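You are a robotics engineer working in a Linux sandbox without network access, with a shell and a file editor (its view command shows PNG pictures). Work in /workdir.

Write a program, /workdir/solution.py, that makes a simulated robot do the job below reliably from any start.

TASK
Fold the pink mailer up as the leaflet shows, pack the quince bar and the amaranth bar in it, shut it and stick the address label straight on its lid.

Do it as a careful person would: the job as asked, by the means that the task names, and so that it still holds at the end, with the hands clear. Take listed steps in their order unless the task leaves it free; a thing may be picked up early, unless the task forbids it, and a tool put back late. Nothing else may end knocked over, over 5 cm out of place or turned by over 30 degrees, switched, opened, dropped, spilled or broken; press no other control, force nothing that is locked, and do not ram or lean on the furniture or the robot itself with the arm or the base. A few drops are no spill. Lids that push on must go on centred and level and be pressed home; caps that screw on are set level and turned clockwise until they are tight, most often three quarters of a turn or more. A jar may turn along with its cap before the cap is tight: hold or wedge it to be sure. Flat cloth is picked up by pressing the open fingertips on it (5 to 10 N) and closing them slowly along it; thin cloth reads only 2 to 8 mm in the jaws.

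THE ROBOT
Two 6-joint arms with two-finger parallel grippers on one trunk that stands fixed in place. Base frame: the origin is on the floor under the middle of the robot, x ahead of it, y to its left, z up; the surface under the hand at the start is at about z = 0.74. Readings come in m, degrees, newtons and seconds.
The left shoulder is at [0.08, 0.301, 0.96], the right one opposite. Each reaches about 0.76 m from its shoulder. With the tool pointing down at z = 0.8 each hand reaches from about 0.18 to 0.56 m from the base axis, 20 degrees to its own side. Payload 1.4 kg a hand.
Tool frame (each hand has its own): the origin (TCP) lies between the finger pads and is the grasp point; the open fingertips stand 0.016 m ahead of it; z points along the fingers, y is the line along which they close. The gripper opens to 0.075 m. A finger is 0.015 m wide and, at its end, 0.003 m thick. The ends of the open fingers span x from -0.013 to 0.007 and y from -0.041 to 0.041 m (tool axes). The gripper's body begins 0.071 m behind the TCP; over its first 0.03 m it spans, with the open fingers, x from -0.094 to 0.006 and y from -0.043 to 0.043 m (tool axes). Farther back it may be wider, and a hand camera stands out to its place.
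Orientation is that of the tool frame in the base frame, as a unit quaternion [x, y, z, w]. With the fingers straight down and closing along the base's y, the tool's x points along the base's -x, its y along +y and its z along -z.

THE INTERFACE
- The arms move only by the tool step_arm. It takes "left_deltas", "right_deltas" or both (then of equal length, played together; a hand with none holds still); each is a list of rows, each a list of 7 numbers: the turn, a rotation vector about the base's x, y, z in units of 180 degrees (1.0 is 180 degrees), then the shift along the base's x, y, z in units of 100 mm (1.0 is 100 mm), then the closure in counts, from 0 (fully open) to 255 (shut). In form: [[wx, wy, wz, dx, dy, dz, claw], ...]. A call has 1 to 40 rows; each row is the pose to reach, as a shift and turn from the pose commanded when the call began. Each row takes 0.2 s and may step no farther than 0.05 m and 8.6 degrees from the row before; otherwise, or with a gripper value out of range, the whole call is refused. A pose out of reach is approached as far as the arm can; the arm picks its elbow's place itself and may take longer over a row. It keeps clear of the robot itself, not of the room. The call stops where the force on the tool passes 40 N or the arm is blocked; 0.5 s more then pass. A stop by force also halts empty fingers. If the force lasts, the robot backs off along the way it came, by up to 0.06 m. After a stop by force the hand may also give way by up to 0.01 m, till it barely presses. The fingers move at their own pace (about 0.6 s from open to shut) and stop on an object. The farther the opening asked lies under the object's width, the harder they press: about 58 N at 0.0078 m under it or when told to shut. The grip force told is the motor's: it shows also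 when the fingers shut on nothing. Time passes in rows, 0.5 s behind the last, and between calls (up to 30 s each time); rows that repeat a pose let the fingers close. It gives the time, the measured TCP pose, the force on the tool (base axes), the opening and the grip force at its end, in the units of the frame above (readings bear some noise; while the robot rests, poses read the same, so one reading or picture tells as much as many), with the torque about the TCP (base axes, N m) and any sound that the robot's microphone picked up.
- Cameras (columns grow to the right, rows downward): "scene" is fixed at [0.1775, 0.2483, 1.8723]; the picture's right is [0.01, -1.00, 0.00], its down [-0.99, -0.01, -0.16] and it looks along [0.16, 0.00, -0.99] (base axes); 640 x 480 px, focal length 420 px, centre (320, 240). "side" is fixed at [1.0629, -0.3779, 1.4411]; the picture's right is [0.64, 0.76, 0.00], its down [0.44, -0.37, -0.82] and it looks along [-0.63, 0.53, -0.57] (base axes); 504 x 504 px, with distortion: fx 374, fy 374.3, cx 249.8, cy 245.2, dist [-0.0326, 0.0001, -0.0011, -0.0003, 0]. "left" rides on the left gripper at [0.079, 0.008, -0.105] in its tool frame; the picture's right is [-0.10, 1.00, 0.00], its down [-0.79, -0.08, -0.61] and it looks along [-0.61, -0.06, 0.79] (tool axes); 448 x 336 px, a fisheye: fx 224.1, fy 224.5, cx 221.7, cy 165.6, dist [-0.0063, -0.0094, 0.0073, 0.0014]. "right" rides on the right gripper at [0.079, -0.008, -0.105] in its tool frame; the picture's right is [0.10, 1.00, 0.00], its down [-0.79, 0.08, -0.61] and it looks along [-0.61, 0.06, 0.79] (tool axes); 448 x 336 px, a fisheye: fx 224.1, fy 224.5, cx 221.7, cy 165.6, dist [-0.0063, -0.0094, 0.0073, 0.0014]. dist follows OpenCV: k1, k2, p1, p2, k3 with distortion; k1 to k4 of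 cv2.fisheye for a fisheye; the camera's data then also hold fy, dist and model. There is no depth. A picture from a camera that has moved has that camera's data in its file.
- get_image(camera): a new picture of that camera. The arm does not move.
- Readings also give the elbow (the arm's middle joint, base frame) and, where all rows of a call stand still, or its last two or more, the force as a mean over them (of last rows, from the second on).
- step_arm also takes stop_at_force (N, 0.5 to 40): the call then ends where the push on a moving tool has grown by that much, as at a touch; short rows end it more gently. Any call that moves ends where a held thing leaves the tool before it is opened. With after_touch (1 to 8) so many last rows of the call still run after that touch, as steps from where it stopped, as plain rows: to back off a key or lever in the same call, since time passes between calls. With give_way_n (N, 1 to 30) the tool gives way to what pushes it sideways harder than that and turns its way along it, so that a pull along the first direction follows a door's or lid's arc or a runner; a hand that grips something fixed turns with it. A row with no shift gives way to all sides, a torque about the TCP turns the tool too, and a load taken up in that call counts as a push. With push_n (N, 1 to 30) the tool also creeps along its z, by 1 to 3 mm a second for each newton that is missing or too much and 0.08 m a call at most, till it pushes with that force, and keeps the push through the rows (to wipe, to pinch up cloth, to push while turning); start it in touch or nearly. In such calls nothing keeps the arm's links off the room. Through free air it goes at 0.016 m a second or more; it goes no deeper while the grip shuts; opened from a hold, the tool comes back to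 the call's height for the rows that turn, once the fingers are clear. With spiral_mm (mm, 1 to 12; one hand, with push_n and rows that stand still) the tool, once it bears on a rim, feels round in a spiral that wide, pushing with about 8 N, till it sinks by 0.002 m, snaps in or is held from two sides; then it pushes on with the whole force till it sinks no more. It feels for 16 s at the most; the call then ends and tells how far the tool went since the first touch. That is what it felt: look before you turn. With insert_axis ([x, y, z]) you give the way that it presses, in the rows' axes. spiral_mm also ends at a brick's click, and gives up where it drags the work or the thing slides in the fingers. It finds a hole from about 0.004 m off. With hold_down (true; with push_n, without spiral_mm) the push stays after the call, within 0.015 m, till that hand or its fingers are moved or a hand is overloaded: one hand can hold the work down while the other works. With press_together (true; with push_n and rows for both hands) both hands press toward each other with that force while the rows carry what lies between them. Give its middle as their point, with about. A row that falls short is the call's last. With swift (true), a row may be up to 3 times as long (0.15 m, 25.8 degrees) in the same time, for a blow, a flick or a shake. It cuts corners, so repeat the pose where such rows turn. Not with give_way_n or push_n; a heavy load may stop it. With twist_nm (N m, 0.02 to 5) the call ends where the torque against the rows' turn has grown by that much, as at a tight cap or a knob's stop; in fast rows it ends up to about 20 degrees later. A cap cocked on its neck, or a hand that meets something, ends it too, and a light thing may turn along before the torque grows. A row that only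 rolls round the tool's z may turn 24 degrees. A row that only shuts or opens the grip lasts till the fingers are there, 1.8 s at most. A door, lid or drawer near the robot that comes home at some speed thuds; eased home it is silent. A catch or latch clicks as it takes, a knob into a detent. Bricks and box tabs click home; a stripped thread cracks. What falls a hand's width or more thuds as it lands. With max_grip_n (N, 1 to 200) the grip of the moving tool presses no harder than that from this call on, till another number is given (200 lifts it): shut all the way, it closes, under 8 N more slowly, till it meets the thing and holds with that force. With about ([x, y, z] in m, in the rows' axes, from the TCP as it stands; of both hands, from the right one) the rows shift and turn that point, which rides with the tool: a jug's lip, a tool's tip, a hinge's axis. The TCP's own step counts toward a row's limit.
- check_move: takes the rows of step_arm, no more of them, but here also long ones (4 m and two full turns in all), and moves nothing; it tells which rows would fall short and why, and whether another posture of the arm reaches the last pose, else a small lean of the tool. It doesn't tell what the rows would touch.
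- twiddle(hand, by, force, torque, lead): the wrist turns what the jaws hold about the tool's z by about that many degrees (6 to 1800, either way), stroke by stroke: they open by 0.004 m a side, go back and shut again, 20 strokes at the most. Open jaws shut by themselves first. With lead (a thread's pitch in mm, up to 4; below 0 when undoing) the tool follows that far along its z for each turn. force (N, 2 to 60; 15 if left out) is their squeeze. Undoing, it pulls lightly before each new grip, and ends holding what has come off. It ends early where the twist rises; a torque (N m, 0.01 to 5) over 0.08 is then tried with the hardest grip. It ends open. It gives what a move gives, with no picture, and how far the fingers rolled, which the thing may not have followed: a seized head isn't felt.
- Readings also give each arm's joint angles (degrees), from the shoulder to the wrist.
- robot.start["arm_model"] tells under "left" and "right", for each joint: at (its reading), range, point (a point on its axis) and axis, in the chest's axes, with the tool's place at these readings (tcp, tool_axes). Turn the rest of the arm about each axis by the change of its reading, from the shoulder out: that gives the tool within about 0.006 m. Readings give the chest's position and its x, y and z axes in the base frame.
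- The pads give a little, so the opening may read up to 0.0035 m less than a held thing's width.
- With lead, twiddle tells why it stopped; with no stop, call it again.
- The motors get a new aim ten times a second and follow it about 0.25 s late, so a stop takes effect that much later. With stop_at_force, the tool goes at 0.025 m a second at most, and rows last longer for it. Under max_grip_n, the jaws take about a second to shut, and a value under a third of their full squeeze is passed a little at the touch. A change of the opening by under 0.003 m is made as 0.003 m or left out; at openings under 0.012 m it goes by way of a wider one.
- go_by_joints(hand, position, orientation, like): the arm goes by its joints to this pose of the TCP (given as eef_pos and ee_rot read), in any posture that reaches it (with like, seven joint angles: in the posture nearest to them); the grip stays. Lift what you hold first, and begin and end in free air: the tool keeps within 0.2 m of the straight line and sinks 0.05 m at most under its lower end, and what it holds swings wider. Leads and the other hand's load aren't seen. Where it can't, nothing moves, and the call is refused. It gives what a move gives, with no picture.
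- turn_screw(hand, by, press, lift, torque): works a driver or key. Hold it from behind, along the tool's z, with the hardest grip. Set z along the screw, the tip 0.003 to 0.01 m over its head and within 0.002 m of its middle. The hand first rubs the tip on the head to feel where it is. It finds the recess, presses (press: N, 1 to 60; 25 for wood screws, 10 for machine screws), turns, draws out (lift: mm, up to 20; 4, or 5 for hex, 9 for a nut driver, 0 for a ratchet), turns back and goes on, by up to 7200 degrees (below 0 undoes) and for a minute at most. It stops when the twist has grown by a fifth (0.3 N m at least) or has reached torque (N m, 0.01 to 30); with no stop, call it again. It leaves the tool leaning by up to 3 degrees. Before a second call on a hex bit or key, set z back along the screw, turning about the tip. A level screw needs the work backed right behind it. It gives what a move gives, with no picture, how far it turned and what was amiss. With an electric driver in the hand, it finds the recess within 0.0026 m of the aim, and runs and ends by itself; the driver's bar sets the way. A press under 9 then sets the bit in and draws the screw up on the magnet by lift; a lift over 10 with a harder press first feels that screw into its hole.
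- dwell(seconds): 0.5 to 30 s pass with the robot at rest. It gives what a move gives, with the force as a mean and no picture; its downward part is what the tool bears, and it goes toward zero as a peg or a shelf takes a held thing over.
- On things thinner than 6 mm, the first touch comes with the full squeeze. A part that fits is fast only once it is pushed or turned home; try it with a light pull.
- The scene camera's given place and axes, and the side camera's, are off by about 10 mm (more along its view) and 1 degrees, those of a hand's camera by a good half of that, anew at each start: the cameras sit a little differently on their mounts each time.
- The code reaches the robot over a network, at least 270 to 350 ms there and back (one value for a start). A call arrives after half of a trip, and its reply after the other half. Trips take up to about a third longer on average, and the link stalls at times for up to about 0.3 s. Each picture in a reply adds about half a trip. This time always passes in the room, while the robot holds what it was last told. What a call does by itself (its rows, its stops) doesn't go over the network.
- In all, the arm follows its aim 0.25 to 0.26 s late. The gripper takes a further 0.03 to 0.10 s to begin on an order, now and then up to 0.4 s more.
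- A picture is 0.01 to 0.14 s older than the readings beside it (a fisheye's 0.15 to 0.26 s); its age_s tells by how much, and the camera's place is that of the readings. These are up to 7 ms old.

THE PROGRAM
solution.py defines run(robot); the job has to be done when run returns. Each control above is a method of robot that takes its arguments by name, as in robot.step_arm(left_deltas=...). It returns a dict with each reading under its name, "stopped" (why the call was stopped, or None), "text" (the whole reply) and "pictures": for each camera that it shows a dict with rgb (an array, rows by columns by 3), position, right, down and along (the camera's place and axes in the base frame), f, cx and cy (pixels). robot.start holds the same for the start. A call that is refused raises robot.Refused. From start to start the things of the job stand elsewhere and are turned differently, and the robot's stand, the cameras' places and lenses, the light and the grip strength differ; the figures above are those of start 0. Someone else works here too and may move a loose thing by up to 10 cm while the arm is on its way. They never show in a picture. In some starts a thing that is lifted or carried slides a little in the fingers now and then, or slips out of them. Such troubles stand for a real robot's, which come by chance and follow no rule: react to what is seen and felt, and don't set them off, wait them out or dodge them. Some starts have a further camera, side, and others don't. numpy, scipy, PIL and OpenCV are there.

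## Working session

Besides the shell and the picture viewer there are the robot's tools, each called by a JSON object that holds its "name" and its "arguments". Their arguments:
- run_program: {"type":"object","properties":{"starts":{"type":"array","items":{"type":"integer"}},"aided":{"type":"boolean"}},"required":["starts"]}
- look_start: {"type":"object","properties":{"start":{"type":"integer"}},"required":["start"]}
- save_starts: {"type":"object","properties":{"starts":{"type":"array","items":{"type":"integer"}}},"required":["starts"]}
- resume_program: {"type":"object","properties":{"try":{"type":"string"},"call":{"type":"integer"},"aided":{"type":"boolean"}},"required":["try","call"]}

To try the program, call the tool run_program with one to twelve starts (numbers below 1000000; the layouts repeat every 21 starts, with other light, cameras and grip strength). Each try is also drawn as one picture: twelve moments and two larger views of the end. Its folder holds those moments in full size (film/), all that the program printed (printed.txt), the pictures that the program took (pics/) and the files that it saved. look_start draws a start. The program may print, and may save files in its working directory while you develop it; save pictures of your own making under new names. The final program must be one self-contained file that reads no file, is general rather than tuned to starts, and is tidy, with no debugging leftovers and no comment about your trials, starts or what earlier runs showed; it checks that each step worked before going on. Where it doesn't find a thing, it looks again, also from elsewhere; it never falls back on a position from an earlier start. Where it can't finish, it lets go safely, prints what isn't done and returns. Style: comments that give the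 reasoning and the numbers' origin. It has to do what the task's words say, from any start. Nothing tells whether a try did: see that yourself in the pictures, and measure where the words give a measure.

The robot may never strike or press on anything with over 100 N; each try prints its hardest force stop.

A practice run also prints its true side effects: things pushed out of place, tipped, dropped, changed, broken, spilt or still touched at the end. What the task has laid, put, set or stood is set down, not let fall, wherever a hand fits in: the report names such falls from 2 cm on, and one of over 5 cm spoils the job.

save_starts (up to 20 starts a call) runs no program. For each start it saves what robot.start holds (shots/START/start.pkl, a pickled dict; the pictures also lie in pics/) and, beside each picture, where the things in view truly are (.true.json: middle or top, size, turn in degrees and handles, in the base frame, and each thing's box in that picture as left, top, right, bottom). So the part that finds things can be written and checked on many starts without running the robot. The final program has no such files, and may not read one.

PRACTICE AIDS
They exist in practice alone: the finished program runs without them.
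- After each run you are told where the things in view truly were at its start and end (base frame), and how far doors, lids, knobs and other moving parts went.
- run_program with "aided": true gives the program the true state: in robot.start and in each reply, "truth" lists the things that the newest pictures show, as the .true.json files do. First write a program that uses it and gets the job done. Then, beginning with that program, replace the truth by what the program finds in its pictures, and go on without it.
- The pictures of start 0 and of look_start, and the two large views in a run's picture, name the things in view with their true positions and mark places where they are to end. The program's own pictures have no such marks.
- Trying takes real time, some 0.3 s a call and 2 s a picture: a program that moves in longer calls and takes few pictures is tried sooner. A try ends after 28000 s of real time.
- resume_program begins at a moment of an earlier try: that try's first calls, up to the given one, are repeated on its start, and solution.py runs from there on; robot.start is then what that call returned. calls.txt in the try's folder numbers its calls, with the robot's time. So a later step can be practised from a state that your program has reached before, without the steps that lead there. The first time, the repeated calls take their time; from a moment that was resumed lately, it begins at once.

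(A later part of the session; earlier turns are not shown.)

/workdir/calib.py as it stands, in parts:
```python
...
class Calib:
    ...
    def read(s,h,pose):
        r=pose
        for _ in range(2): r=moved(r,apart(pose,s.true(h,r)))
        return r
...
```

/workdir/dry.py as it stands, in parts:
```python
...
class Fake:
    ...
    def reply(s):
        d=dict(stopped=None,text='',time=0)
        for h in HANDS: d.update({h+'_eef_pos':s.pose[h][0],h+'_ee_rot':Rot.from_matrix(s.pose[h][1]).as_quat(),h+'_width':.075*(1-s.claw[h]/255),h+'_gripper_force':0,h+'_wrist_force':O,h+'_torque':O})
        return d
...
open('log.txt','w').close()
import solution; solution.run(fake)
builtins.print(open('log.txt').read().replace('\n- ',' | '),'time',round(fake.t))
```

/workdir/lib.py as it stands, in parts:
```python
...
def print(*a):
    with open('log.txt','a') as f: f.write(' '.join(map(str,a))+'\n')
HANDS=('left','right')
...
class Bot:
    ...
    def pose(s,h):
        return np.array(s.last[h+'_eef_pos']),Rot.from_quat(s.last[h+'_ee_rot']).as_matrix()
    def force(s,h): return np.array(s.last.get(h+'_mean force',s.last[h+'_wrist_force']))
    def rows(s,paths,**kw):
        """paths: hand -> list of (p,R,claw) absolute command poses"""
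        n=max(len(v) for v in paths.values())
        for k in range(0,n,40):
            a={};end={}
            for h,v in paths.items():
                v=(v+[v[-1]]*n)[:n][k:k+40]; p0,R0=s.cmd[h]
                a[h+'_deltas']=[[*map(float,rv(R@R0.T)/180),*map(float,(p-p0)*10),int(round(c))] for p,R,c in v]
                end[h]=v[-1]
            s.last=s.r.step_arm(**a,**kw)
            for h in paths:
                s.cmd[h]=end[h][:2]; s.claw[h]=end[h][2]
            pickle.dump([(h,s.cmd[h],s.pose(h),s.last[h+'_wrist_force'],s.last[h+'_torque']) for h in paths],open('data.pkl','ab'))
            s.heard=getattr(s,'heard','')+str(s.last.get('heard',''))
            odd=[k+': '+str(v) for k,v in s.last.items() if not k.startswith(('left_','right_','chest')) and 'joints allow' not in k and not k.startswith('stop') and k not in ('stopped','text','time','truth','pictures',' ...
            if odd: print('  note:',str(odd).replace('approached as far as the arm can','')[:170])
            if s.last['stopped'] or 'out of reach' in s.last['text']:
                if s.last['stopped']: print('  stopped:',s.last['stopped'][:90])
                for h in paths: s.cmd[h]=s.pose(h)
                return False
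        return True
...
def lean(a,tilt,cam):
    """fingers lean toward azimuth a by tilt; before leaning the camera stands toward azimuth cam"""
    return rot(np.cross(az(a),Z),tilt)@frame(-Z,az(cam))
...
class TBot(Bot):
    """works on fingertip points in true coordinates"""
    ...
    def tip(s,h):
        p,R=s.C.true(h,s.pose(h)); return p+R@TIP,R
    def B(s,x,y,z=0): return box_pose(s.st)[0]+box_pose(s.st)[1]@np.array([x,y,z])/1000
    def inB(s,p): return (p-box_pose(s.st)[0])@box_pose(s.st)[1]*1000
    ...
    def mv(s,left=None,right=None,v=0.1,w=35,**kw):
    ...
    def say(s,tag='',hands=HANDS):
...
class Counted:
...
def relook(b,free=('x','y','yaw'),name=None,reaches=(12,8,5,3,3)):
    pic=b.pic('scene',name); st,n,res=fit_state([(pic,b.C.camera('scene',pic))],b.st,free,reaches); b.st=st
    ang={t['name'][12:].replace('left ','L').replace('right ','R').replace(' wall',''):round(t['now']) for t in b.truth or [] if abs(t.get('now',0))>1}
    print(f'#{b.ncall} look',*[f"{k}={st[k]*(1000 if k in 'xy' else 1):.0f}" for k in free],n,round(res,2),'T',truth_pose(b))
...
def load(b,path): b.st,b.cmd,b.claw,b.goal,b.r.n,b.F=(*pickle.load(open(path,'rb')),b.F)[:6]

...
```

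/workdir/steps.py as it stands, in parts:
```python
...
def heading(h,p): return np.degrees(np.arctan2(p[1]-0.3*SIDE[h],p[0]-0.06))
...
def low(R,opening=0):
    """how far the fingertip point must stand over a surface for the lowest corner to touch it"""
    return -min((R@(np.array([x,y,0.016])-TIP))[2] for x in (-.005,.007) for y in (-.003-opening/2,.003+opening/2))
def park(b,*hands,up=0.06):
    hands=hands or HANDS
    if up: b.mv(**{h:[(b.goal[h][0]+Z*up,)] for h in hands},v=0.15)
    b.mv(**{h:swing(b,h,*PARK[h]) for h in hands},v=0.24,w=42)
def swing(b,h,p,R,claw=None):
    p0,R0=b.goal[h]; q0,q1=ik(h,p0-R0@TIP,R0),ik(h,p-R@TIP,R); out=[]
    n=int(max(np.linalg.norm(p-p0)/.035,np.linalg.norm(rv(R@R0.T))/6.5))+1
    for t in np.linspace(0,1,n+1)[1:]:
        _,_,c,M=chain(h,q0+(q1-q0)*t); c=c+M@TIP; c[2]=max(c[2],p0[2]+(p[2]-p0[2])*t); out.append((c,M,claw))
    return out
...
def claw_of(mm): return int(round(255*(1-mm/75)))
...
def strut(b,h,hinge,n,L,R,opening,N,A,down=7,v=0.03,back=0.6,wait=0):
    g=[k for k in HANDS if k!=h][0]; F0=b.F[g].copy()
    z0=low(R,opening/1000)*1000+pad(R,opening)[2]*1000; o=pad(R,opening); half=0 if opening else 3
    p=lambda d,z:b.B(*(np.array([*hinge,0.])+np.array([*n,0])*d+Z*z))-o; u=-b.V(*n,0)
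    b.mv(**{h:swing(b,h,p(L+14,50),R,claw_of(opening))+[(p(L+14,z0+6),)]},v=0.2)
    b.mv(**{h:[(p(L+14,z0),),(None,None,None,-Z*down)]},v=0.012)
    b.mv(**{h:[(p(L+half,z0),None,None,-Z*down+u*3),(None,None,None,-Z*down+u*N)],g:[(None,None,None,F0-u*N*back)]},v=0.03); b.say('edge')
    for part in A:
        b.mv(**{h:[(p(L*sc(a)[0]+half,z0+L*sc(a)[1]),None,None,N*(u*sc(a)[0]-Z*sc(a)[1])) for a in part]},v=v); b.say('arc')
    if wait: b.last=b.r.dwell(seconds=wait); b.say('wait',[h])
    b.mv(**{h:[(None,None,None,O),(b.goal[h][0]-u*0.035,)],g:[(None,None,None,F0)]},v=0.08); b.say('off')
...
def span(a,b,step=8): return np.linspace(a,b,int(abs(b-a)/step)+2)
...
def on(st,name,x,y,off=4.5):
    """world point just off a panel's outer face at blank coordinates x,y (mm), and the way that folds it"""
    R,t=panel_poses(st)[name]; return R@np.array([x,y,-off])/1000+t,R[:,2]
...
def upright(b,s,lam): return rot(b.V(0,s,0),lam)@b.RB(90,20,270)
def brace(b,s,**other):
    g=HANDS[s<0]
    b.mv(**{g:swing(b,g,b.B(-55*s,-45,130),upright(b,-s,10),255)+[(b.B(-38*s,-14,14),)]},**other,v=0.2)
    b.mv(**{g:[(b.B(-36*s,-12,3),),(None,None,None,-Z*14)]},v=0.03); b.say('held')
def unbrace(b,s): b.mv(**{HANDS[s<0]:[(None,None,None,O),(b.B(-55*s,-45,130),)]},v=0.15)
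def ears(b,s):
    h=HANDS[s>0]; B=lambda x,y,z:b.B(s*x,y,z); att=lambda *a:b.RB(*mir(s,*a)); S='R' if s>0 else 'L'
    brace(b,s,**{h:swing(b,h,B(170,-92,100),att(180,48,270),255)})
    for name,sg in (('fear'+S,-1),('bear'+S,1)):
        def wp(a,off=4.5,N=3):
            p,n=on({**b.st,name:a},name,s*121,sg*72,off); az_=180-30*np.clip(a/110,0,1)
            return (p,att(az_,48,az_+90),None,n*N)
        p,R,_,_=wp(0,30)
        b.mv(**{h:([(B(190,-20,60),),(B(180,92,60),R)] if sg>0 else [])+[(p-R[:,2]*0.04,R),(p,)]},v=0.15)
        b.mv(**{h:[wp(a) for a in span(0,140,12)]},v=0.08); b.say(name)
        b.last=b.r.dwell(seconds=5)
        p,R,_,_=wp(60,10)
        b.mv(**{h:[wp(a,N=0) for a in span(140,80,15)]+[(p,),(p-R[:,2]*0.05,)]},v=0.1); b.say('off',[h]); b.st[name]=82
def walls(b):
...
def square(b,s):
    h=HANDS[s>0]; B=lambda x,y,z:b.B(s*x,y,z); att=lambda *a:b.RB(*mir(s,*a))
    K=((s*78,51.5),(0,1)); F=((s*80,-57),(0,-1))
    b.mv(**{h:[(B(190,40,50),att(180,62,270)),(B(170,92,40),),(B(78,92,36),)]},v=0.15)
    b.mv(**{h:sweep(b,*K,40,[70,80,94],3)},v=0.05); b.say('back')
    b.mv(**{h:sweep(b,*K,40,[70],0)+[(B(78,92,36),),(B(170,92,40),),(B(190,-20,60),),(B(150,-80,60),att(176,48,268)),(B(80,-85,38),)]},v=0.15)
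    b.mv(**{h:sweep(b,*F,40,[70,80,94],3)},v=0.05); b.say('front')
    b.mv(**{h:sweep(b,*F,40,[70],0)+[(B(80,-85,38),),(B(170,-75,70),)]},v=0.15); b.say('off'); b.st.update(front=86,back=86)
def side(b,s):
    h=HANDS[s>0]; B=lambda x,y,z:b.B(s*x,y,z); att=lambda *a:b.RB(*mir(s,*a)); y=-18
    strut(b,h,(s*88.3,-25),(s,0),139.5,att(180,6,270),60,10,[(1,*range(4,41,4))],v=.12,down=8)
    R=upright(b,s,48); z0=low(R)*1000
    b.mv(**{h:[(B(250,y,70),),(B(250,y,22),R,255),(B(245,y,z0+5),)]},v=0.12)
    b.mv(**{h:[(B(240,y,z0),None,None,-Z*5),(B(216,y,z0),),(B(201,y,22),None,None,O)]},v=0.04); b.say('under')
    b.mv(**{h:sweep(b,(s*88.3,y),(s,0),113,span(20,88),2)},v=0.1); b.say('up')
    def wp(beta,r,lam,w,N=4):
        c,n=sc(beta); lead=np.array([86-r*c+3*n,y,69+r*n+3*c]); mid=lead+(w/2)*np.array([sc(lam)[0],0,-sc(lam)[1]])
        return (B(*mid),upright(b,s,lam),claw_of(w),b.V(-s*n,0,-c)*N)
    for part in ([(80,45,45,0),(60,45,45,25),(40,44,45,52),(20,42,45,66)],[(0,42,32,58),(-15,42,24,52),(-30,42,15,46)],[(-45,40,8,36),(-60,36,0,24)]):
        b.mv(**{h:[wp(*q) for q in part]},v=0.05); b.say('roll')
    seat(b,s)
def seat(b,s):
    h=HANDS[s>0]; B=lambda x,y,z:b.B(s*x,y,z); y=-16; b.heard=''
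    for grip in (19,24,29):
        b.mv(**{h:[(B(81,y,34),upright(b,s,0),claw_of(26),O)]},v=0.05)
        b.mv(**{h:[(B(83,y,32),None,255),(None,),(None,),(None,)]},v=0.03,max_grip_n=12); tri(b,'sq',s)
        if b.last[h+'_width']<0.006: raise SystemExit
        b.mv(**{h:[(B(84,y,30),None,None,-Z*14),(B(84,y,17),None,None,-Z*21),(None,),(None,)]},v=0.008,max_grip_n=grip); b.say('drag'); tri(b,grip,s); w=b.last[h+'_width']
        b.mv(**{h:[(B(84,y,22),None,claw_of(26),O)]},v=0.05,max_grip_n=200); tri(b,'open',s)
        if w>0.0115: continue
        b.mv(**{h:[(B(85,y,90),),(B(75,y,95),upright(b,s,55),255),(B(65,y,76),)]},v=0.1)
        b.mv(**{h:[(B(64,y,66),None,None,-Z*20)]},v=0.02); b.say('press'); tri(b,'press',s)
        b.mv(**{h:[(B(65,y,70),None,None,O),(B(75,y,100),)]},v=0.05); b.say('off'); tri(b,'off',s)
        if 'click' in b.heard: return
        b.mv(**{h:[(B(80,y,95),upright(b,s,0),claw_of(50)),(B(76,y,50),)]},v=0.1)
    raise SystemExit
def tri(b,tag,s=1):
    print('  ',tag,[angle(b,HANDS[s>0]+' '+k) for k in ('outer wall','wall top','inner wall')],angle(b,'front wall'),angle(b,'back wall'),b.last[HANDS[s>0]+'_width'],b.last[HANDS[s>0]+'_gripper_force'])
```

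```bash
cd /workdir
python - <<'E'
s=open('steps.py').read()
s=s.replace("(None,None,None,-Z*down+u*N)],g:[(None,None,None,F0-u*N*back)]},v=0.03); b.say('edge')","(None,None,None,-Z*down+u*N),(None,None,None,-Z*2+u*N),(None,)],g:[(None,None,None,F0-u*N*back)]},v=0.03); b.say('edge')")
s=s.replace("R=upright(b,s,48); z0=low(R)*1000","R=upright(b,s,55); z0=low(R)*1000+2")
s=s.replace("""(B(245,y,z0+5),)]},v=0.12)
    b.mv(**{h:[(B(240,y,z0),None,None,-Z*5),(B(216,y,z0),),(B(201,y,22),None,None,O)]},v=0.04); b.say('under')""","""(B(245,y,z0+6),)]},v=0.12)
    z=z0-(b.tip(h)[0]-b.goal[h][0])[2]*1000
    b.mv(**{h:[(B(238,y,z),),(B(218,y,z),),(B(201,y,22),upright(b,s,48))]},v=0.04); b.say('under')""")
a=s.index("    for grip in (19,24,29):"); b=s.index("def tri(")
s=s[:a]+'''    for grip in (12,16,20):
        b.mv(**{h:[(B(81,y,34),upright(b,s,0),claw_of(26),O)]},v=0.05)
        b.mv(**{h:[(B(84,y,36),None,255),(None,),(None,)]},v=0.03); tri(b,'hard',s)
        if b.last[h+'_width']<0.006: raise SystemExit
        b.mv(**{h:[(B(84,y,34),None,claw_of(20)),(None,)]},v=0.03); tri(b,'open',s)
        b.mv(**{h:[(None,None,255),(None,),(None,),(None,)]},max_grip_n=grip); tri(b,'soft',s)
        b.mv(**{h:[(B(84,y,26),None,None,-Z*12),(None,)]},v=0.008); b.say('drag'); tri(b,grip,s); print(b.force(h))
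        b.mv(**{h:[(B(84,y,28),None,claw_of(26),O)]},v=0.05,max_grip_n=200); tri(b,'open',s)
        b.mv(**{h:[(B(85,y,90),)]},v=0.1)
        if 'click' in b.heard: return
        b.mv(**{h:[(B(75,y,95),upright(b,s,55),255),(B(65,y,76),)]},v=0.1)
        b.mv(**{h:[(B(64,y,66),None,None,-Z*14)]},v=0.02); b.say('press'); tri(b,'press',s)
        b.mv(**{h:[(B(65,y,70),None,None,O),(B(75,y,100),)]},v=0.05); b.say('off'); tri(b,'off',s)
        if 'click' in b.heard: return
        b.mv(**{h:[(B(80,y,95),upright(b,s,0),claw_of(50)),(B(76,y,50),)]},v=0.1)
    raise SystemExit
def shut(st,S): st.update({'outer'+S:90,'top'+S:90,'inner'+S:90,'fear'+S:90,'bear'+S:90,'front':89,'back':89})
def clear(b,**kw):
    b.mv(**{h:[(b.B(s*abs(b.inB(b.goal[h][0])[0]),-45,130),None,None,O),(b.B(s*210,-55,150),)] for h,s in zip(HANDS,(-1,1))},v=0.15); park(b,up=0)
def pack(b,c,yaw,floor,thick):
    h='left'; a=min((yaw,yaw+180),key=lambda a:abs((a-heading(h,c))%360-180)); R=lean(a+180,0,a); p=np.array([c[0],c[1],TABLE+0.006])
    b.mv(left=swing(b,h,p+Z*0.1,R,0)+[(p+Z*0.03,)],v=0.2); b.mv(left=[(p,)],v=0.05)
    b.mv(left=[(None,None,255)]+[(None,)]*3,max_grip_n=18); print('grip',b.last['left_width'],b.last['left_gripper_force'])
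    RB=b.RB(0,0,180); q=b.B(0,-3,floor+6)
    b.mv(left=[(p+Z*0.13,)]+[(b.B(-210,-25,130),RB),(b.B(0,-10,125),),(q+Z*0.02,)],v=0.15); b.say('over')
    b.mv(left=[(q,)],v=0.02); b.say('down'); print(b.force(h))
    b.mv(left=[(None,None,claw_of(56)),(None,),(b.B(0,-8,120),),(b.B(-210,-25,130),)],v=0.12,max_grip_n=200); b.say('out')
    print([(t['name'],b.inB(np.array(t['centre'])).round(),t['yaw'],t['tilt']) for t in b.last.get('truth') or [] if 'bar' in t['name']])
'''+s[b:]
open('steps.py','w').write(s)
s=open('lib.py').read()
s=s.replace("s.last['stopped'][:90])\n                for h in paths: s.cmd[h]=s.pose(h)","s.last['stopped'][:500])\n                for h in (HANDS if s.last['stopped'] else paths): s.cmd[h]=s.pose(h)")
open('lib.py','w').write(s)
E
cat > solution.py <<'E'
import sys; sys.path.insert(0,'/workdir')
from steps import *
POSE=('x','y','yaw','front','back','lid')
def run(robot):
    b=TBot(Counted(robot),'/workdir/cal_2.pkl'); B=b.B
    load(b,'/workdir/runs/039_start2/120.state'); shut(b.st,'R'); b.st['y']-=.001; b.st['x']+=.003
    b.mv(right=[(B(130,-45,130),)]); unbrace(b,1); b.mv(left=[(B(-200,-40,130),)],v=0.15); brace(b,-1)
    side(b,-1); shut(b.st,'L'); clear(b); relook(b,('x','y','yaw','lid'),'S2'); b.say('S2'); b.st['x']+=.002
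    pack(b,(0.356,0.467),0,3,20); pack(b,(0.49,0.466),0,23,18); park(b,up=0); relook(b,('x','y','yaw','lid'),'P'); b.say('P')
E
python dry.py | cut -c1-200 | grep -v None
```

```text
(no output)
```

```bash
cd /workdir; sed -i "s/h+'_width':.075\*(1-s.claw\[h\]\/255)/h+'_width':max(.009,.075*(1-s.claw[h]\/255))/; s/d=dict(stopped=None,text='',time=0)/d=dict(stopped=None,text='',time=0,heard='click')/; s/^import solution; solution.run(fake)/steps.tri=lambda *a:None\nimport solution; solution.run(fake)/" dry.py; python dry.py | cut -c1-200
```

```text
- held | edge | arc | off | under | up | roll | roll | roll
  near {'left': (-1, 'fearL', 3, 4)}
  near {'left': (-1, 'fearL', 0, 3)}
  near {'left': (-1, 'fearL', 4, 5)} | drag
[0. 0. 0.] | S2
grip 0.009 0 | over | down
[0. 0. 0.]
  near {'left': (3, 'lid', 4, 18)} | out
[]
grip 0.009 0
  low margin left -1 row 4/28 [18. 64. 26. 89.  1. 18.] | over | down
[0. 0. 0.]
  near {'left': (2, 'lid', 2, 17)} | out
[] | P
 time 104
```

```bash
cd /workdir; sed -i "s/R=lean(a+180,0,a); p=np/R=lean(a+180,10,a); p=np/; s/RB=b.RB(0,0,180); q=b.B(0,-3,floor+6)/RB=b.RB(0,10,180); q=b.B(0,-5,floor+6)/; s/claw_of(56)),(None,),(b.B(0,-8,120),),(b.B(-210,-25,130),)/claw_of(55)),(None,),(q+Z*0.02,),(b.B(0,-20,110),),(b.B(-210,-35,130),)/; s/(b.B(-210,-25,130),RB),(b.B(0,-10,125),),(q+Z\*0.02,)/(b.B(-210,-35,130),RB),(b.B(0,-20,110),),(b.B(0,-8,85),),(q+Z*0.02,)/" steps.py; python dry.py | cut -c1-200 | tail -8
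```

```text
[0. 0. 0.] | S2
grip 0.009 0 | over | down
[0. 0. 0.] | out
[]
grip 0.009 0 | over | down
[0. 0. 0.] | out
[] | P
 time 103
```

{"name": "resume_program", "arguments": {"try": "039_start2", "call": 120, "aided": true}}

```text
start 2: the program ran to its end; ended at 410 s after 29 calls; force stops 1, the hardest at 48 N; side effects: dulces box is still touched; dulces box left front ear is still touched; dulces box left inner is still touched; picture: runs/042_start2/film.png
truly, at the start (base frame, m): pink mailer middle [0.375, -0.019, 0.741], turned -68.0 degrees; quince bar middle [0.354, 0.323, 0.75], turned 17.0 degrees; pink mailer inside top [0.378, -0.018, 0.743], turned -68.0 degrees; amaranth bar middle [0.543, 0.259, 0.749], turned -116.0 degrees; address label middle [0.458, -0.297, 0.815], turned -123.0 degrees; pink mailer front wall middle [0.296, -0.051, 0.741], turned to 0.0 degrees (shut 90.0, open 0.0); pink mailer right front ear middle [0.337, -0.15, 0.741], turned to -0.0 degrees (shut 90.0, open 0.0); pink mailer left inner wall middle [0.301, 0.163, 0.741], turned to -0.0 degrees (shut 90.0, open 0.0); pink mailer left wall top middle [0.315, 0.129, 0.741], turned to -0.0 degrees (shut 90.0, open 0.0); pink mailer right outer wall middle [0.421, -0.133, 0.741], turned to -0.0 degrees (shut 90.0, open 0.0); pink mailer left outer wall middle [0.329, 0.094, 0.741], turned to -0.0 degrees (shut 90.0, open 0.0); pink mailer right wall top middle [0.435, -0.167, 0.741], turned to -0.0 degrees (shut 90.0, open 0.0); pink mailer left back ear middle [0.412, 0.112, 0.741], turned to 0.0 degrees (shut 90.0, open 0.0); pink mailer left front ear middle [0.256, 0.049, 0.741], turned to -0.0 degrees (shut 90.0, open 0.0); pink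 mailer right inner wall middle [0.448, -0.201, 0.741], turned to -0.0 degrees (shut 90.0, open 0.0); pink mailer right back ear middle [0.493, -0.088, 0.741], turned to 0.0 degrees (shut 90.0, open 0.0)
truly, at the end (base frame, m): pink mailer middle [0.397, 0.064, 0.741], turned -92.0 degrees; quince bar middle [0.356, 0.467, 0.75], turned 0.0 degrees; pink mailer inside top [0.401, 0.064, 0.743], turned -92.0 degrees; amaranth bar middle [0.49, 0.466, 0.749], turned -180.0 degrees; address label middle [0.458, -0.297, 0.815], turned -123.0 degrees; pink mailer left front ear middle [0.37, 0.15, 0.774], turned to 88.7 degrees (shut 90.0, open 0.0); pink mailer right inner wall middle [0.395, -0.018, 0.776], turned to 87.6 degrees (shut 90.0, open 0.0); pink mailer right front ear middle [0.365, -0.021, 0.774], turned to 89.4 degrees (shut 90.0, open 0.0); pink mailer right outer wall middle [0.395, -0.025, 0.776], turned to 89.6 degrees (shut 90.0, open 0.0); pink mailer left inner wall middle [0.401, 0.192, 0.81], turned to 43.7 degrees (shut 90.0, open 0.0); pink mailer left outer wall middle [0.4, 0.181, 0.759], turned to 31.1 degrees (shut 90.0, open 0.0); pink mailer front wall middle [0.345, 0.065, 0.775], turned to 88.9 degrees (shut 90.0, open 0.0); pink mailer left back ear middle [0.429, 0.151, 0.775], turned to 80.8 degrees (shut 90.0, open 0.0); pink mailer right back ear middle [0.424, -0.022, 0.775], turned to 89.4 degrees (shut 90.0, open 0.0); pink mailer right wall top middle [0.395, -0.022, 0.809], turned to 91.8 degrees (shut 90.0, open 0.0); pink mailer left wall top middle [0.401, 0.211, 0.78], turned to 51.3 degrees (shut 90.0, open 0.0)
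truly, parts that move: pink mailer front wall turns from 90 (shut) to 0 (open) degrees: 0 at the start, 0 to 88.9 on the way, 88.9 at the end; pink mailer right front ear turns from 90 (shut) to 0 (open) degrees: -0 at the start, -0 to 89.4 on the way, 89.4 at the end; pink mailer left inner wall turns from 90 (shut) to 0 (open) degrees: -0 at the start, -0.4 to 79.3 on the way, 43.7 at the end; pink mailer left wall top turns from 90 (shut) to 0 (open) degrees: -0 at the start, -0 to 98.3 on the way, 51.3 at the end; pink mailer right outer wall turns from 90 (shut) to 0 (open) degrees: -0 at the start, -0 to 89.6 on the way, 89.6 at the end; pink mailer left outer wall turns from 90 (shut) to 0 (open) degrees: -0 at the start, -1.5 to 90.4 on the way, 31.1 at the end; pink mailer right wall top turns from 90 (shut) to 0 (open) degrees: -0 at the start, -0 to 92.1 on the way, 91.8 at the end; pink mailer left back ear turns from 90 (shut) to 0 (open) degrees: 0 at the start, 0 to 97.6 on the way, 80.8 at the end
```

```bash
cd /workdir; cat $(ls -d runs/* | tail -1)/log.txt
```

```text
#125 held l -199,-41,129 r 42,-14,3 e6,-2,0 Rinner=87 Rfear=89 Router=90 front=89 Rbear=89 Rwall top=92 back=88 Lfear=94 Lbear=80 
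#128 edge l -196,-24,2 r 37,-15,4 
#129 arc l -159,-25,88 e7,0,-6 r 38,-14,7 Lwall top=4 box off 1,6 yaw -1 tilt 6
#130 off l -198,-25,91 r 43,-14,3 e7,-2,0 box off 2,6 yaw -1 tilt 0
#132 under l -202,-17,19 r 42,-14,3 e6,-2,0 Linner=9 Lwall top=15 Louter=9 box off 2,7 yaw -1 tilt 0
#133 up l -92,-19,115 r 42,-14,3 e6,-2,0 box off 2,7 yaw -1 tilt 0
  stopped: stopped in row 8 (left hand): the force on the tool passed its limit at 48 N (the readings are from after the stop); the commanded pose is now the measured one
#134 roll l -67,-21,83 r 40,-12,6 Linner=12 Lwall top=38 Louter=90 box off 3,7 yaw -1 tilt 0
#135 roll l -73,-23,47 e-3,-5,3 r 41,-11,6 e5,1,3 Lwall top=93 Linner=27 Lbear=89 box off 4,7 yaw -1 tilt 0
#136 roll l -81,-22,43 r 41,-11,6 e5,1,3 Lfear=89 Lwall top=98 Linner=57 box off 3,7 yaw -1 tilt 0
   hard [89.1, 86.8, 79.3] 88.4 None 0.0157 46.3
   open [88.9, 88.0, 73.7] 88.4 None 0.0196 0.2
   soft [89.1, 87.8, 77.7] 88.5 None 0.0167 10.9
#141 drag l -82,-20,32 e2,-4,6 r 40,-11,6 Linner=78 Lwall top=88 box off 3,8 yaw -2 tilt 0
   12 [89.1, 87.6, 78.1] 88.5 None 0.0175 16.2
[-2.1  0.6 26. ]
   open [88.8, 83.3, 79.0] 88.5 None 0.0263 0.2
#145 press l -65,-20,68 r 40,-11,6 Linner=62 Lfear=98 Lwall top=59 Louter=44 Lbear=98 box off 2,8 yaw -2 tilt 0
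   press [43.8, 59.1, 62.1] 88.5 None 0.0 45.2
#146 off l -74,-17,104 r 40,-11,6 Linner=45 Lfear=94 Lwall top=54 box off 2,8 yaw -2 tilt 0
   off [None, 54.1, 45.0] 88.5 88.3 0.0 45.5
   hard [31.1, 51.3, 43.7] 88.9 None 0.002 58.5
```

```bash
cd /workdir
python - <<'E'
s=open('steps.py').read()
s=s.replace("p,n=on({**b.st,name:a},name","wall='front' if sg<0 else 'back'; p,n=on({**b.st,name:a,wall:b.st[wall]+(63-b.st[wall])*np.clip(a/40-2.5,0,1)},name")
s=s.replace("span(0,140,12)","span(0,147+7*sg,12)").replace("span(140,80,15)","span(147+7*sg,80,15)").replace("b.st[name]=82","b.st.update({name:88,'front' if sg<0 else 'back':68})")
s=s.replace("[(80,45,45,0),(60,45,45,25),(40,44,45,52),(20,42,45,66)]","[(80,45,45,0),(70,45,40,22),(60,45,35,40),(40,44,40,60),(20,42,45,68)]").replace("[(-45,40,8,36),(-60,36,0,24)]","[(-45,42,8,38),(-58,44,0,32)]")
a=s.index("        b.mv(**{h:[(B(81,y,34),upright(b,s,0),claw_of(26),O)]},v=0.05)"); b=s.index("        b.mv(**{h:[(B(85,y,90),)]},v=0.1)")
s=s[:a]+'''        b.mv(**{h:[(B(77,y,30),upright(b,s,0),claw_of(34),O),(B(77,y,16),)]},v=0.05); tri(b,'low',s)
        b.mv(**{h:[(B(84,y,17),None,255),(None,),(None,)]},v=0.03); tri(b,'hard',s)
        if b.last[h+'_width']<0.006: raise SystemExit
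        if b.last[h+'_width']>0.012: continue
        b.mv(**{h:[(None,None,claw_of(22)),(None,),(B(83,y,28),)]},v=0.03); tri(b,'open',s)
        b.mv(**{h:[(B(84,y,28),None,255),(None,),(None,),(None,)]},max_grip_n=grip); tri(b,'soft',s)
        b.mv(**{h:[(B(84,y,20),None,None,-Z*12),(None,)]},v=0.008); b.say('drag'); tri(b,grip,s); print(b.force(h))
        b.mv(**{h:[(B(84,y,22),None,claw_of(26),O)]},v=0.05,max_grip_n=200); tri(b,'open',s)
'''+s[b:]
open('steps.py','w').write(s)
E
cat > solution.py <<'E'
import sys; sys.path.insert(0,'/workdir')
from steps import *
def run(robot):
    b=TBot(Counted(robot),'/workdir/cal_2.pkl'); B=b.B
    load(b,'/workdir/runs/036_start2/71.state'); b.st['x']+=.003
    ears(b,-1); unbrace(b,-1); ears(b,1); square(b,1); side(b,1); shut(b.st,'R')
    b.mv(right=[(B(130,-45,130),)]); unbrace(b,1); b.mv(left=[(B(-200,-40,130),)],v=0.15); brace(b,-1)
    side(b,-1); shut(b.st,'L'); clear(b); relook(b,('x','y','yaw','lid'),'S2'); b.st['x']+=.002; b.say('S2')
    pack(b,(0.356,0.467),0,3,20); pack(b,(0.49,0.466),0,23,18); park(b,up=0); relook(b,('x','y','yaw','lid'),'P'); b.st['x']+=.002; b.say('P')
E
python dry.py | cut -c1-200 | grep -v "^\[0"
```

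```text
- held | fearL | off | bearL | off | held | fearR | off | bearR | off
  near {'right': (-1, 'wingR', 9, 10)} | back | front | off | edge | arc | off | under | up | roll | roll | roll
  near {'right': (-1, 'fearR', 2, 4)}
  near {'right': (1, 'fearR', 0, 5)}
  near {'right': (-1, 'fearR', 2, 5)} | drag
  near {'left': (-1, 'fearL', 2, 4)}
  near {'left': (1, 'fearL', 0, 5)}
  near {'left': (-1, 'fearL', 2, 5)} | drag
grip 0.009 0 | over | down
[]
grip 0.009 0 | over | down
[] | P
 time 230
```

{"name": "resume_program", "arguments": {"try": "036_start2", "call": 71, "aided": true}}

```text
start 2: the program ran to its end; ended at 442 s after 82 calls; force stops 0; side effects: none; picture: runs/043_start2/film.png
truly, at the start (base frame, m): pink mailer middle [0.375, -0.019, 0.741], turned -68.0 degrees; quince bar middle [0.354, 0.323, 0.75], turned 17.0 degrees; pink mailer inside top [0.378, -0.018, 0.743], turned -68.0 degrees; amaranth bar middle [0.543, 0.259, 0.749], turned -116.0 degrees; address label middle [0.458, -0.297, 0.815], turned -123.0 degrees; pink mailer front wall middle [0.296, -0.051, 0.741], turned to 0.0 degrees (shut 90.0, open 0.0); pink mailer right front ear middle [0.337, -0.15, 0.741], turned to -0.0 degrees (shut 90.0, open 0.0); pink mailer left inner wall middle [0.301, 0.163, 0.741], turned to -0.0 degrees (shut 90.0, open 0.0); pink mailer left wall top middle [0.315, 0.129, 0.741], turned to -0.0 degrees (shut 90.0, open 0.0); pink mailer right outer wall middle [0.421, -0.133, 0.741], turned to -0.0 degrees (shut 90.0, open 0.0); pink mailer left outer wall middle [0.329, 0.094, 0.741], turned to -0.0 degrees (shut 90.0, open 0.0); pink mailer right wall top middle [0.435, -0.167, 0.741], turned to -0.0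 degrees (shut 90.0, open 0.0); pink mailer left back ear middle [0.412, 0.112, 0.741], turned to 0.0 degrees (shut 90.0, open 0.0); pink mailer left front ear middle [0.256, 0.049, 0.741], turned to -0.0 degrees (shut 90.0, open 0.0); pink mailer right inner wall middle [0.448, -0.201, 0.741], turned to -0.0 degrees (shut 90.0, open 0.0); pink mailer right back ear middle [0.493, -0.088, 0.741], turned to 0.0 degrees (shut 90.0, open 0.0)
truly, at the end (base frame, m): pink mailer middle [0.394, 0.076, 0.741], turned -81.0 degrees; quince bar middle [0.398, 0.077, 0.753], turned -81.0 degrees; pink mailer inside top [0.398, 0.076, 0.743], turned -81.0 degrees; amaranth bar middle [0.398, 0.067, 0.772], turned 88.0 degrees; address label middle [0.41, -0.258, 0.74], turned -126.0 degrees; pink mailer left lid wing middle [0.432, 0.185, 0.859], turned to 0.8 degrees (shut 90.0, open 0.0); pink mailer left wall top middle [0.381, 0.16, 0.81], turned to 82.4 degrees (shut 90.0, open 0.0); pink mailer left outer wall middle [0.381, 0.163, 0.776], turned to 89.6 degrees (shut 90.0, open 0.0); pink mailer left back ear middle [0.41, 0.164, 0.774], turned to 89.5 degrees (shut 90.0, open 0.0); pink mailer left inner wall middle [0.382, 0.156, 0.777], turned to 96.9 degrees (shut 90.0, open 0.0); pink mailer left front ear middle [0.352, 0.155, 0.774], turned to 89.5 degrees (shut 90.0, open 0.0); pink mailer lid middle [0.448, 0.084, 0.859], turned to -1.2 degrees (shut 90.0, open 0.0); pink mailer tuck flap middle [0.45, 0.084, 0.94], turned to 2.1 degrees (shut 90.0, open 0.0); pink mailer back wall middle [0.446, 0.084, 0.776], turned to 89.0 degrees (shut 90.0, open 0.0); pink mailer front wall middle [0.343, 0.067, 0.775], turned to 89.4 degrees (shut 90.0, open 0.0);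 pink mailer right wall top middle [0.408, -0.009, 0.81], turned to 84.5 degrees (shut 90.0, open 0.0)
truly, parts that move: pink mailer front wall turns from 90 (shut) to 0 (open) degrees: 0 at the start, 0 to 92.7 on the way, 89.4 at the end; pink mailer right front ear turns from 90 (shut) to 0 (open) degrees: -0 at the start, -13.2 to 148 on the way, 89.4 at the end; pink mailer left inner wall turns from 90 (shut) to 0 (open) degrees: -0 at the start, -0.1 to 109.5 on the way, 96.9 at the end; pink mailer left wall top turns from 90 (shut) to 0 (open) degrees: -0 at the start, -0 to 99.1 on the way, 82.4 at the end; pink mailer right outer wall turns from 90 (shut) to 0 (open) degrees: -0 at the start, -0 to 90 on the way, 89.6 at the end; pink mailer left outer wall turns from 90 (shut) to 0 (open) degrees: -0 at the start, -0 to 90.3 on the way, 89.6 at the end; pink mailer right wall top turns from 90 (shut) to 0 (open) degrees: -0 at the start, -0 to 98.1 on the way, 84.5 at the end; pink mailer left back ear turns from 90 (shut) to 0 (open) degrees: 0 at the start, -12.9 to 162.1 on the way, 89.5 at the end
```

```bash
cd /workdir; cat $(ls -d runs/* | tail -1)/log.txt
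```

```text
#73 held l -168,-92,100 r 42,-16,2 e6,-4,-1 front=87 Rfear=-13 back=74 Rbear=-13 Lfear=-13 
#75 fearL l -58,-45,30 e3,-8,-1 r 42,-16,2 e6,-4,-1 Lfear=156 front=69 Lbear=-13 
#77 off l -146,-48,64 Lfear=92 
#79 bearL l -57,46,29 r 42,-16,2 e6,-4,-1 Lbear=162 back=62 
#81 off l -146,20,60 Lbear=95 
#84 held l -36,-17,2 e0,-5,-1 r 173,-92,103 
#86 fearR l -36,-17,2 e0,-5,-1 r 63,-42,32 e2,-5,0 Rfear=147 
#88 off r 150,-45,66 Rfear=86 
#90 bearR l -36,-17,2 e0,-5,-1 r 58,48,33 e3,5,5 Rbear=155 back=55 
#92 off r 149,26,65 Rbear=91 back=64 
#94 back l -36,-17,2 e0,-5,-1 r 81,56,42 back=87 
#96 front l -36,-17,2 e0,-5,-1 r 83,-59,43 front=93 
#97 off l -36,-17,2 e0,-5,-1 r 172,-75,71 front=88 
#100 edge l -34,-17,3 e2,-5,0 r 195,-25,5 
#101 arc l -34,-16,3 r 154,-20,92 e-11,5,-1 Rinner=14 Rwall top=30 Router=20 
#102 off l -36,-16,2 r 204,-25,95 Rinner=0 Rwall top=9 
#104 under l -36,-16,2 r 205,-17,22 Rinner=4 Rwall top=15 Router=10 
#105 up l -36,-16,2 r 98,-18,119 e1,0,5 Rinner=8 Rwall top=21 Router=75 
#106 roll l -36,-16,2 r 73,-21,62 Rwall top=64 Rfear=89 Rinner=13 Router=89 
#107 roll l -36,-16,2 r 79,-22,42 e8,-4,-3 Rwall top=88 Rinner=46 
#108 roll l -36,-16,2 r 86,-21,32 e9,-3,-1 Rinner=64 Rwall top=98 
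  note: ['right hand out of reach, : row 4 (row 4: the arm would meet the other arm; short by 0.003 m and 0.0 degrees)']
   low [89.0, 97.7, 57.6] 87.4 86.4 0.0326 0.6
   hard [89.8, 75.9, 104.4] 87.3 86.2 0.0085 57.2
   open [89.7, 78.7, 100.6] 87.3 86.2 0.0225 0.1
   soft [89.7, 80.3, 100.1] 87.9 87.1 0.009 22.0
#113 drag l -35,-16,2 r 89,-20,20 e5,-4,0 Rinner=98 Rwall top=83 
   12 [90.0, 82.6, 97.8] 88.4 87.1 0.009 22.2
[-2.2 -0.7 25.5]
   open [89.6, 84.6, 94.8] 88.4 87.2 0.0263 0.0
#120 held l -199,-40,129 r 44,-18,0 e8,-6,-3 Rinner=95 
#123 edge l -196,-24,2 r 38,-18,3 e2,-6,0 
#124 arc l -147,-20,90 e19,5,-3 r 38,-16,3 Lwall top=5 box off 2,7 yaw -3 tilt 0
#125 off l -199,-25,93 r 43,-16,0 e7,-4,-3 box off 2,7 yaw -3 tilt 0
#127 under l -202,-17,19 r 43,-16,0 e7,-4,-3 Linner=10 Lwall top=16 Louter=8 box off 2,7 yaw -3 tilt 0
#128 up l -94,-20,115 r 43,-16,0 e7,-4,-3 box off 2,7 yaw -3 tilt 0
#129 roll l -70,-21,61 r 43,-16,0 e7,-4,-3 Lwall top=58 Linner=15 Louter=90 box off 2,7 yaw -3 tilt 0
#130 roll l -74,-23,41 e-3,-5,-4 r 43,-16,0 e7,-4,-3 Lwall top=99 Linner=26 box off 2,7 yaw -3 tilt 0
#131 roll l -82,-23,31 e-6,-5,-3 r 43,-16,0 e7,-4,-3 Linner=58 box off 2,7 yaw -3 tilt 0
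   low [89.1, 98.2, 58.6] 88.6 None 0.0326 0.6
   hard [90.0, 71.1, 109.1] 88.6 None 0.0085 54.2
   open [89.9, 69.4, 109.3] 88.6 None 0.022 0.0
   soft [90.0, 70.6, 109.5] 88.6 None 0.0088 23.1
#136 drag l -86,-20,21 r 42,-16,0 e6,-4,-3 Linner=99 Lwall top=82 Lbear=90 heard:click box off 2,7 yaw -2 tilt 0
   12 [90.0, 81.6, 98.8] 89.0 None 0.009 24.2
[-5.3  1.5 26.7]
   open [89.6, 82.4, 96.9] 89.1 None 0.0259 0.1
#141 look x=390 y=64 yaw=-93 lid=0 143 0.41 T ([0.392, 0.064], -93.0, 0)
#141 S2 
grip 0.0457 17.8
  note: ['the left forearm leant on something, up to 18 N: ']
#145 over l 9,-1,29 e9,4,0 box off 0,1 yaw 0 tilt 9
#146 down l 3,-6,11 
[-0.8  0.   5.7]
#147 out l -210,-36,130 box off -3,-5 yaw 0 tilt 0
[('quince bar', array([-5., -3., 13.]), -93.0, 0), ('amaranth bar', array([-406.,   77.,    9.]), -180.0, 0)]
grip 0.0455 15.8
  note: ['the left forearm leant on something, up to 11 N: ']
#151 over l 10,10,57 e10,15,8 box off -4,-3 yaw -1 tilt 5
  note: ['the left forearm leant on something, up to 14 N: ']
#152 down l 7,4,32 e7,9,3 lid=-12 box off -14,-9 yaw 4 tilt 0
[-1.8  1.5  5.9]
#153 out l -211,-35,129 lid=-1 box off -12,2 yaw 12 tilt 0
```

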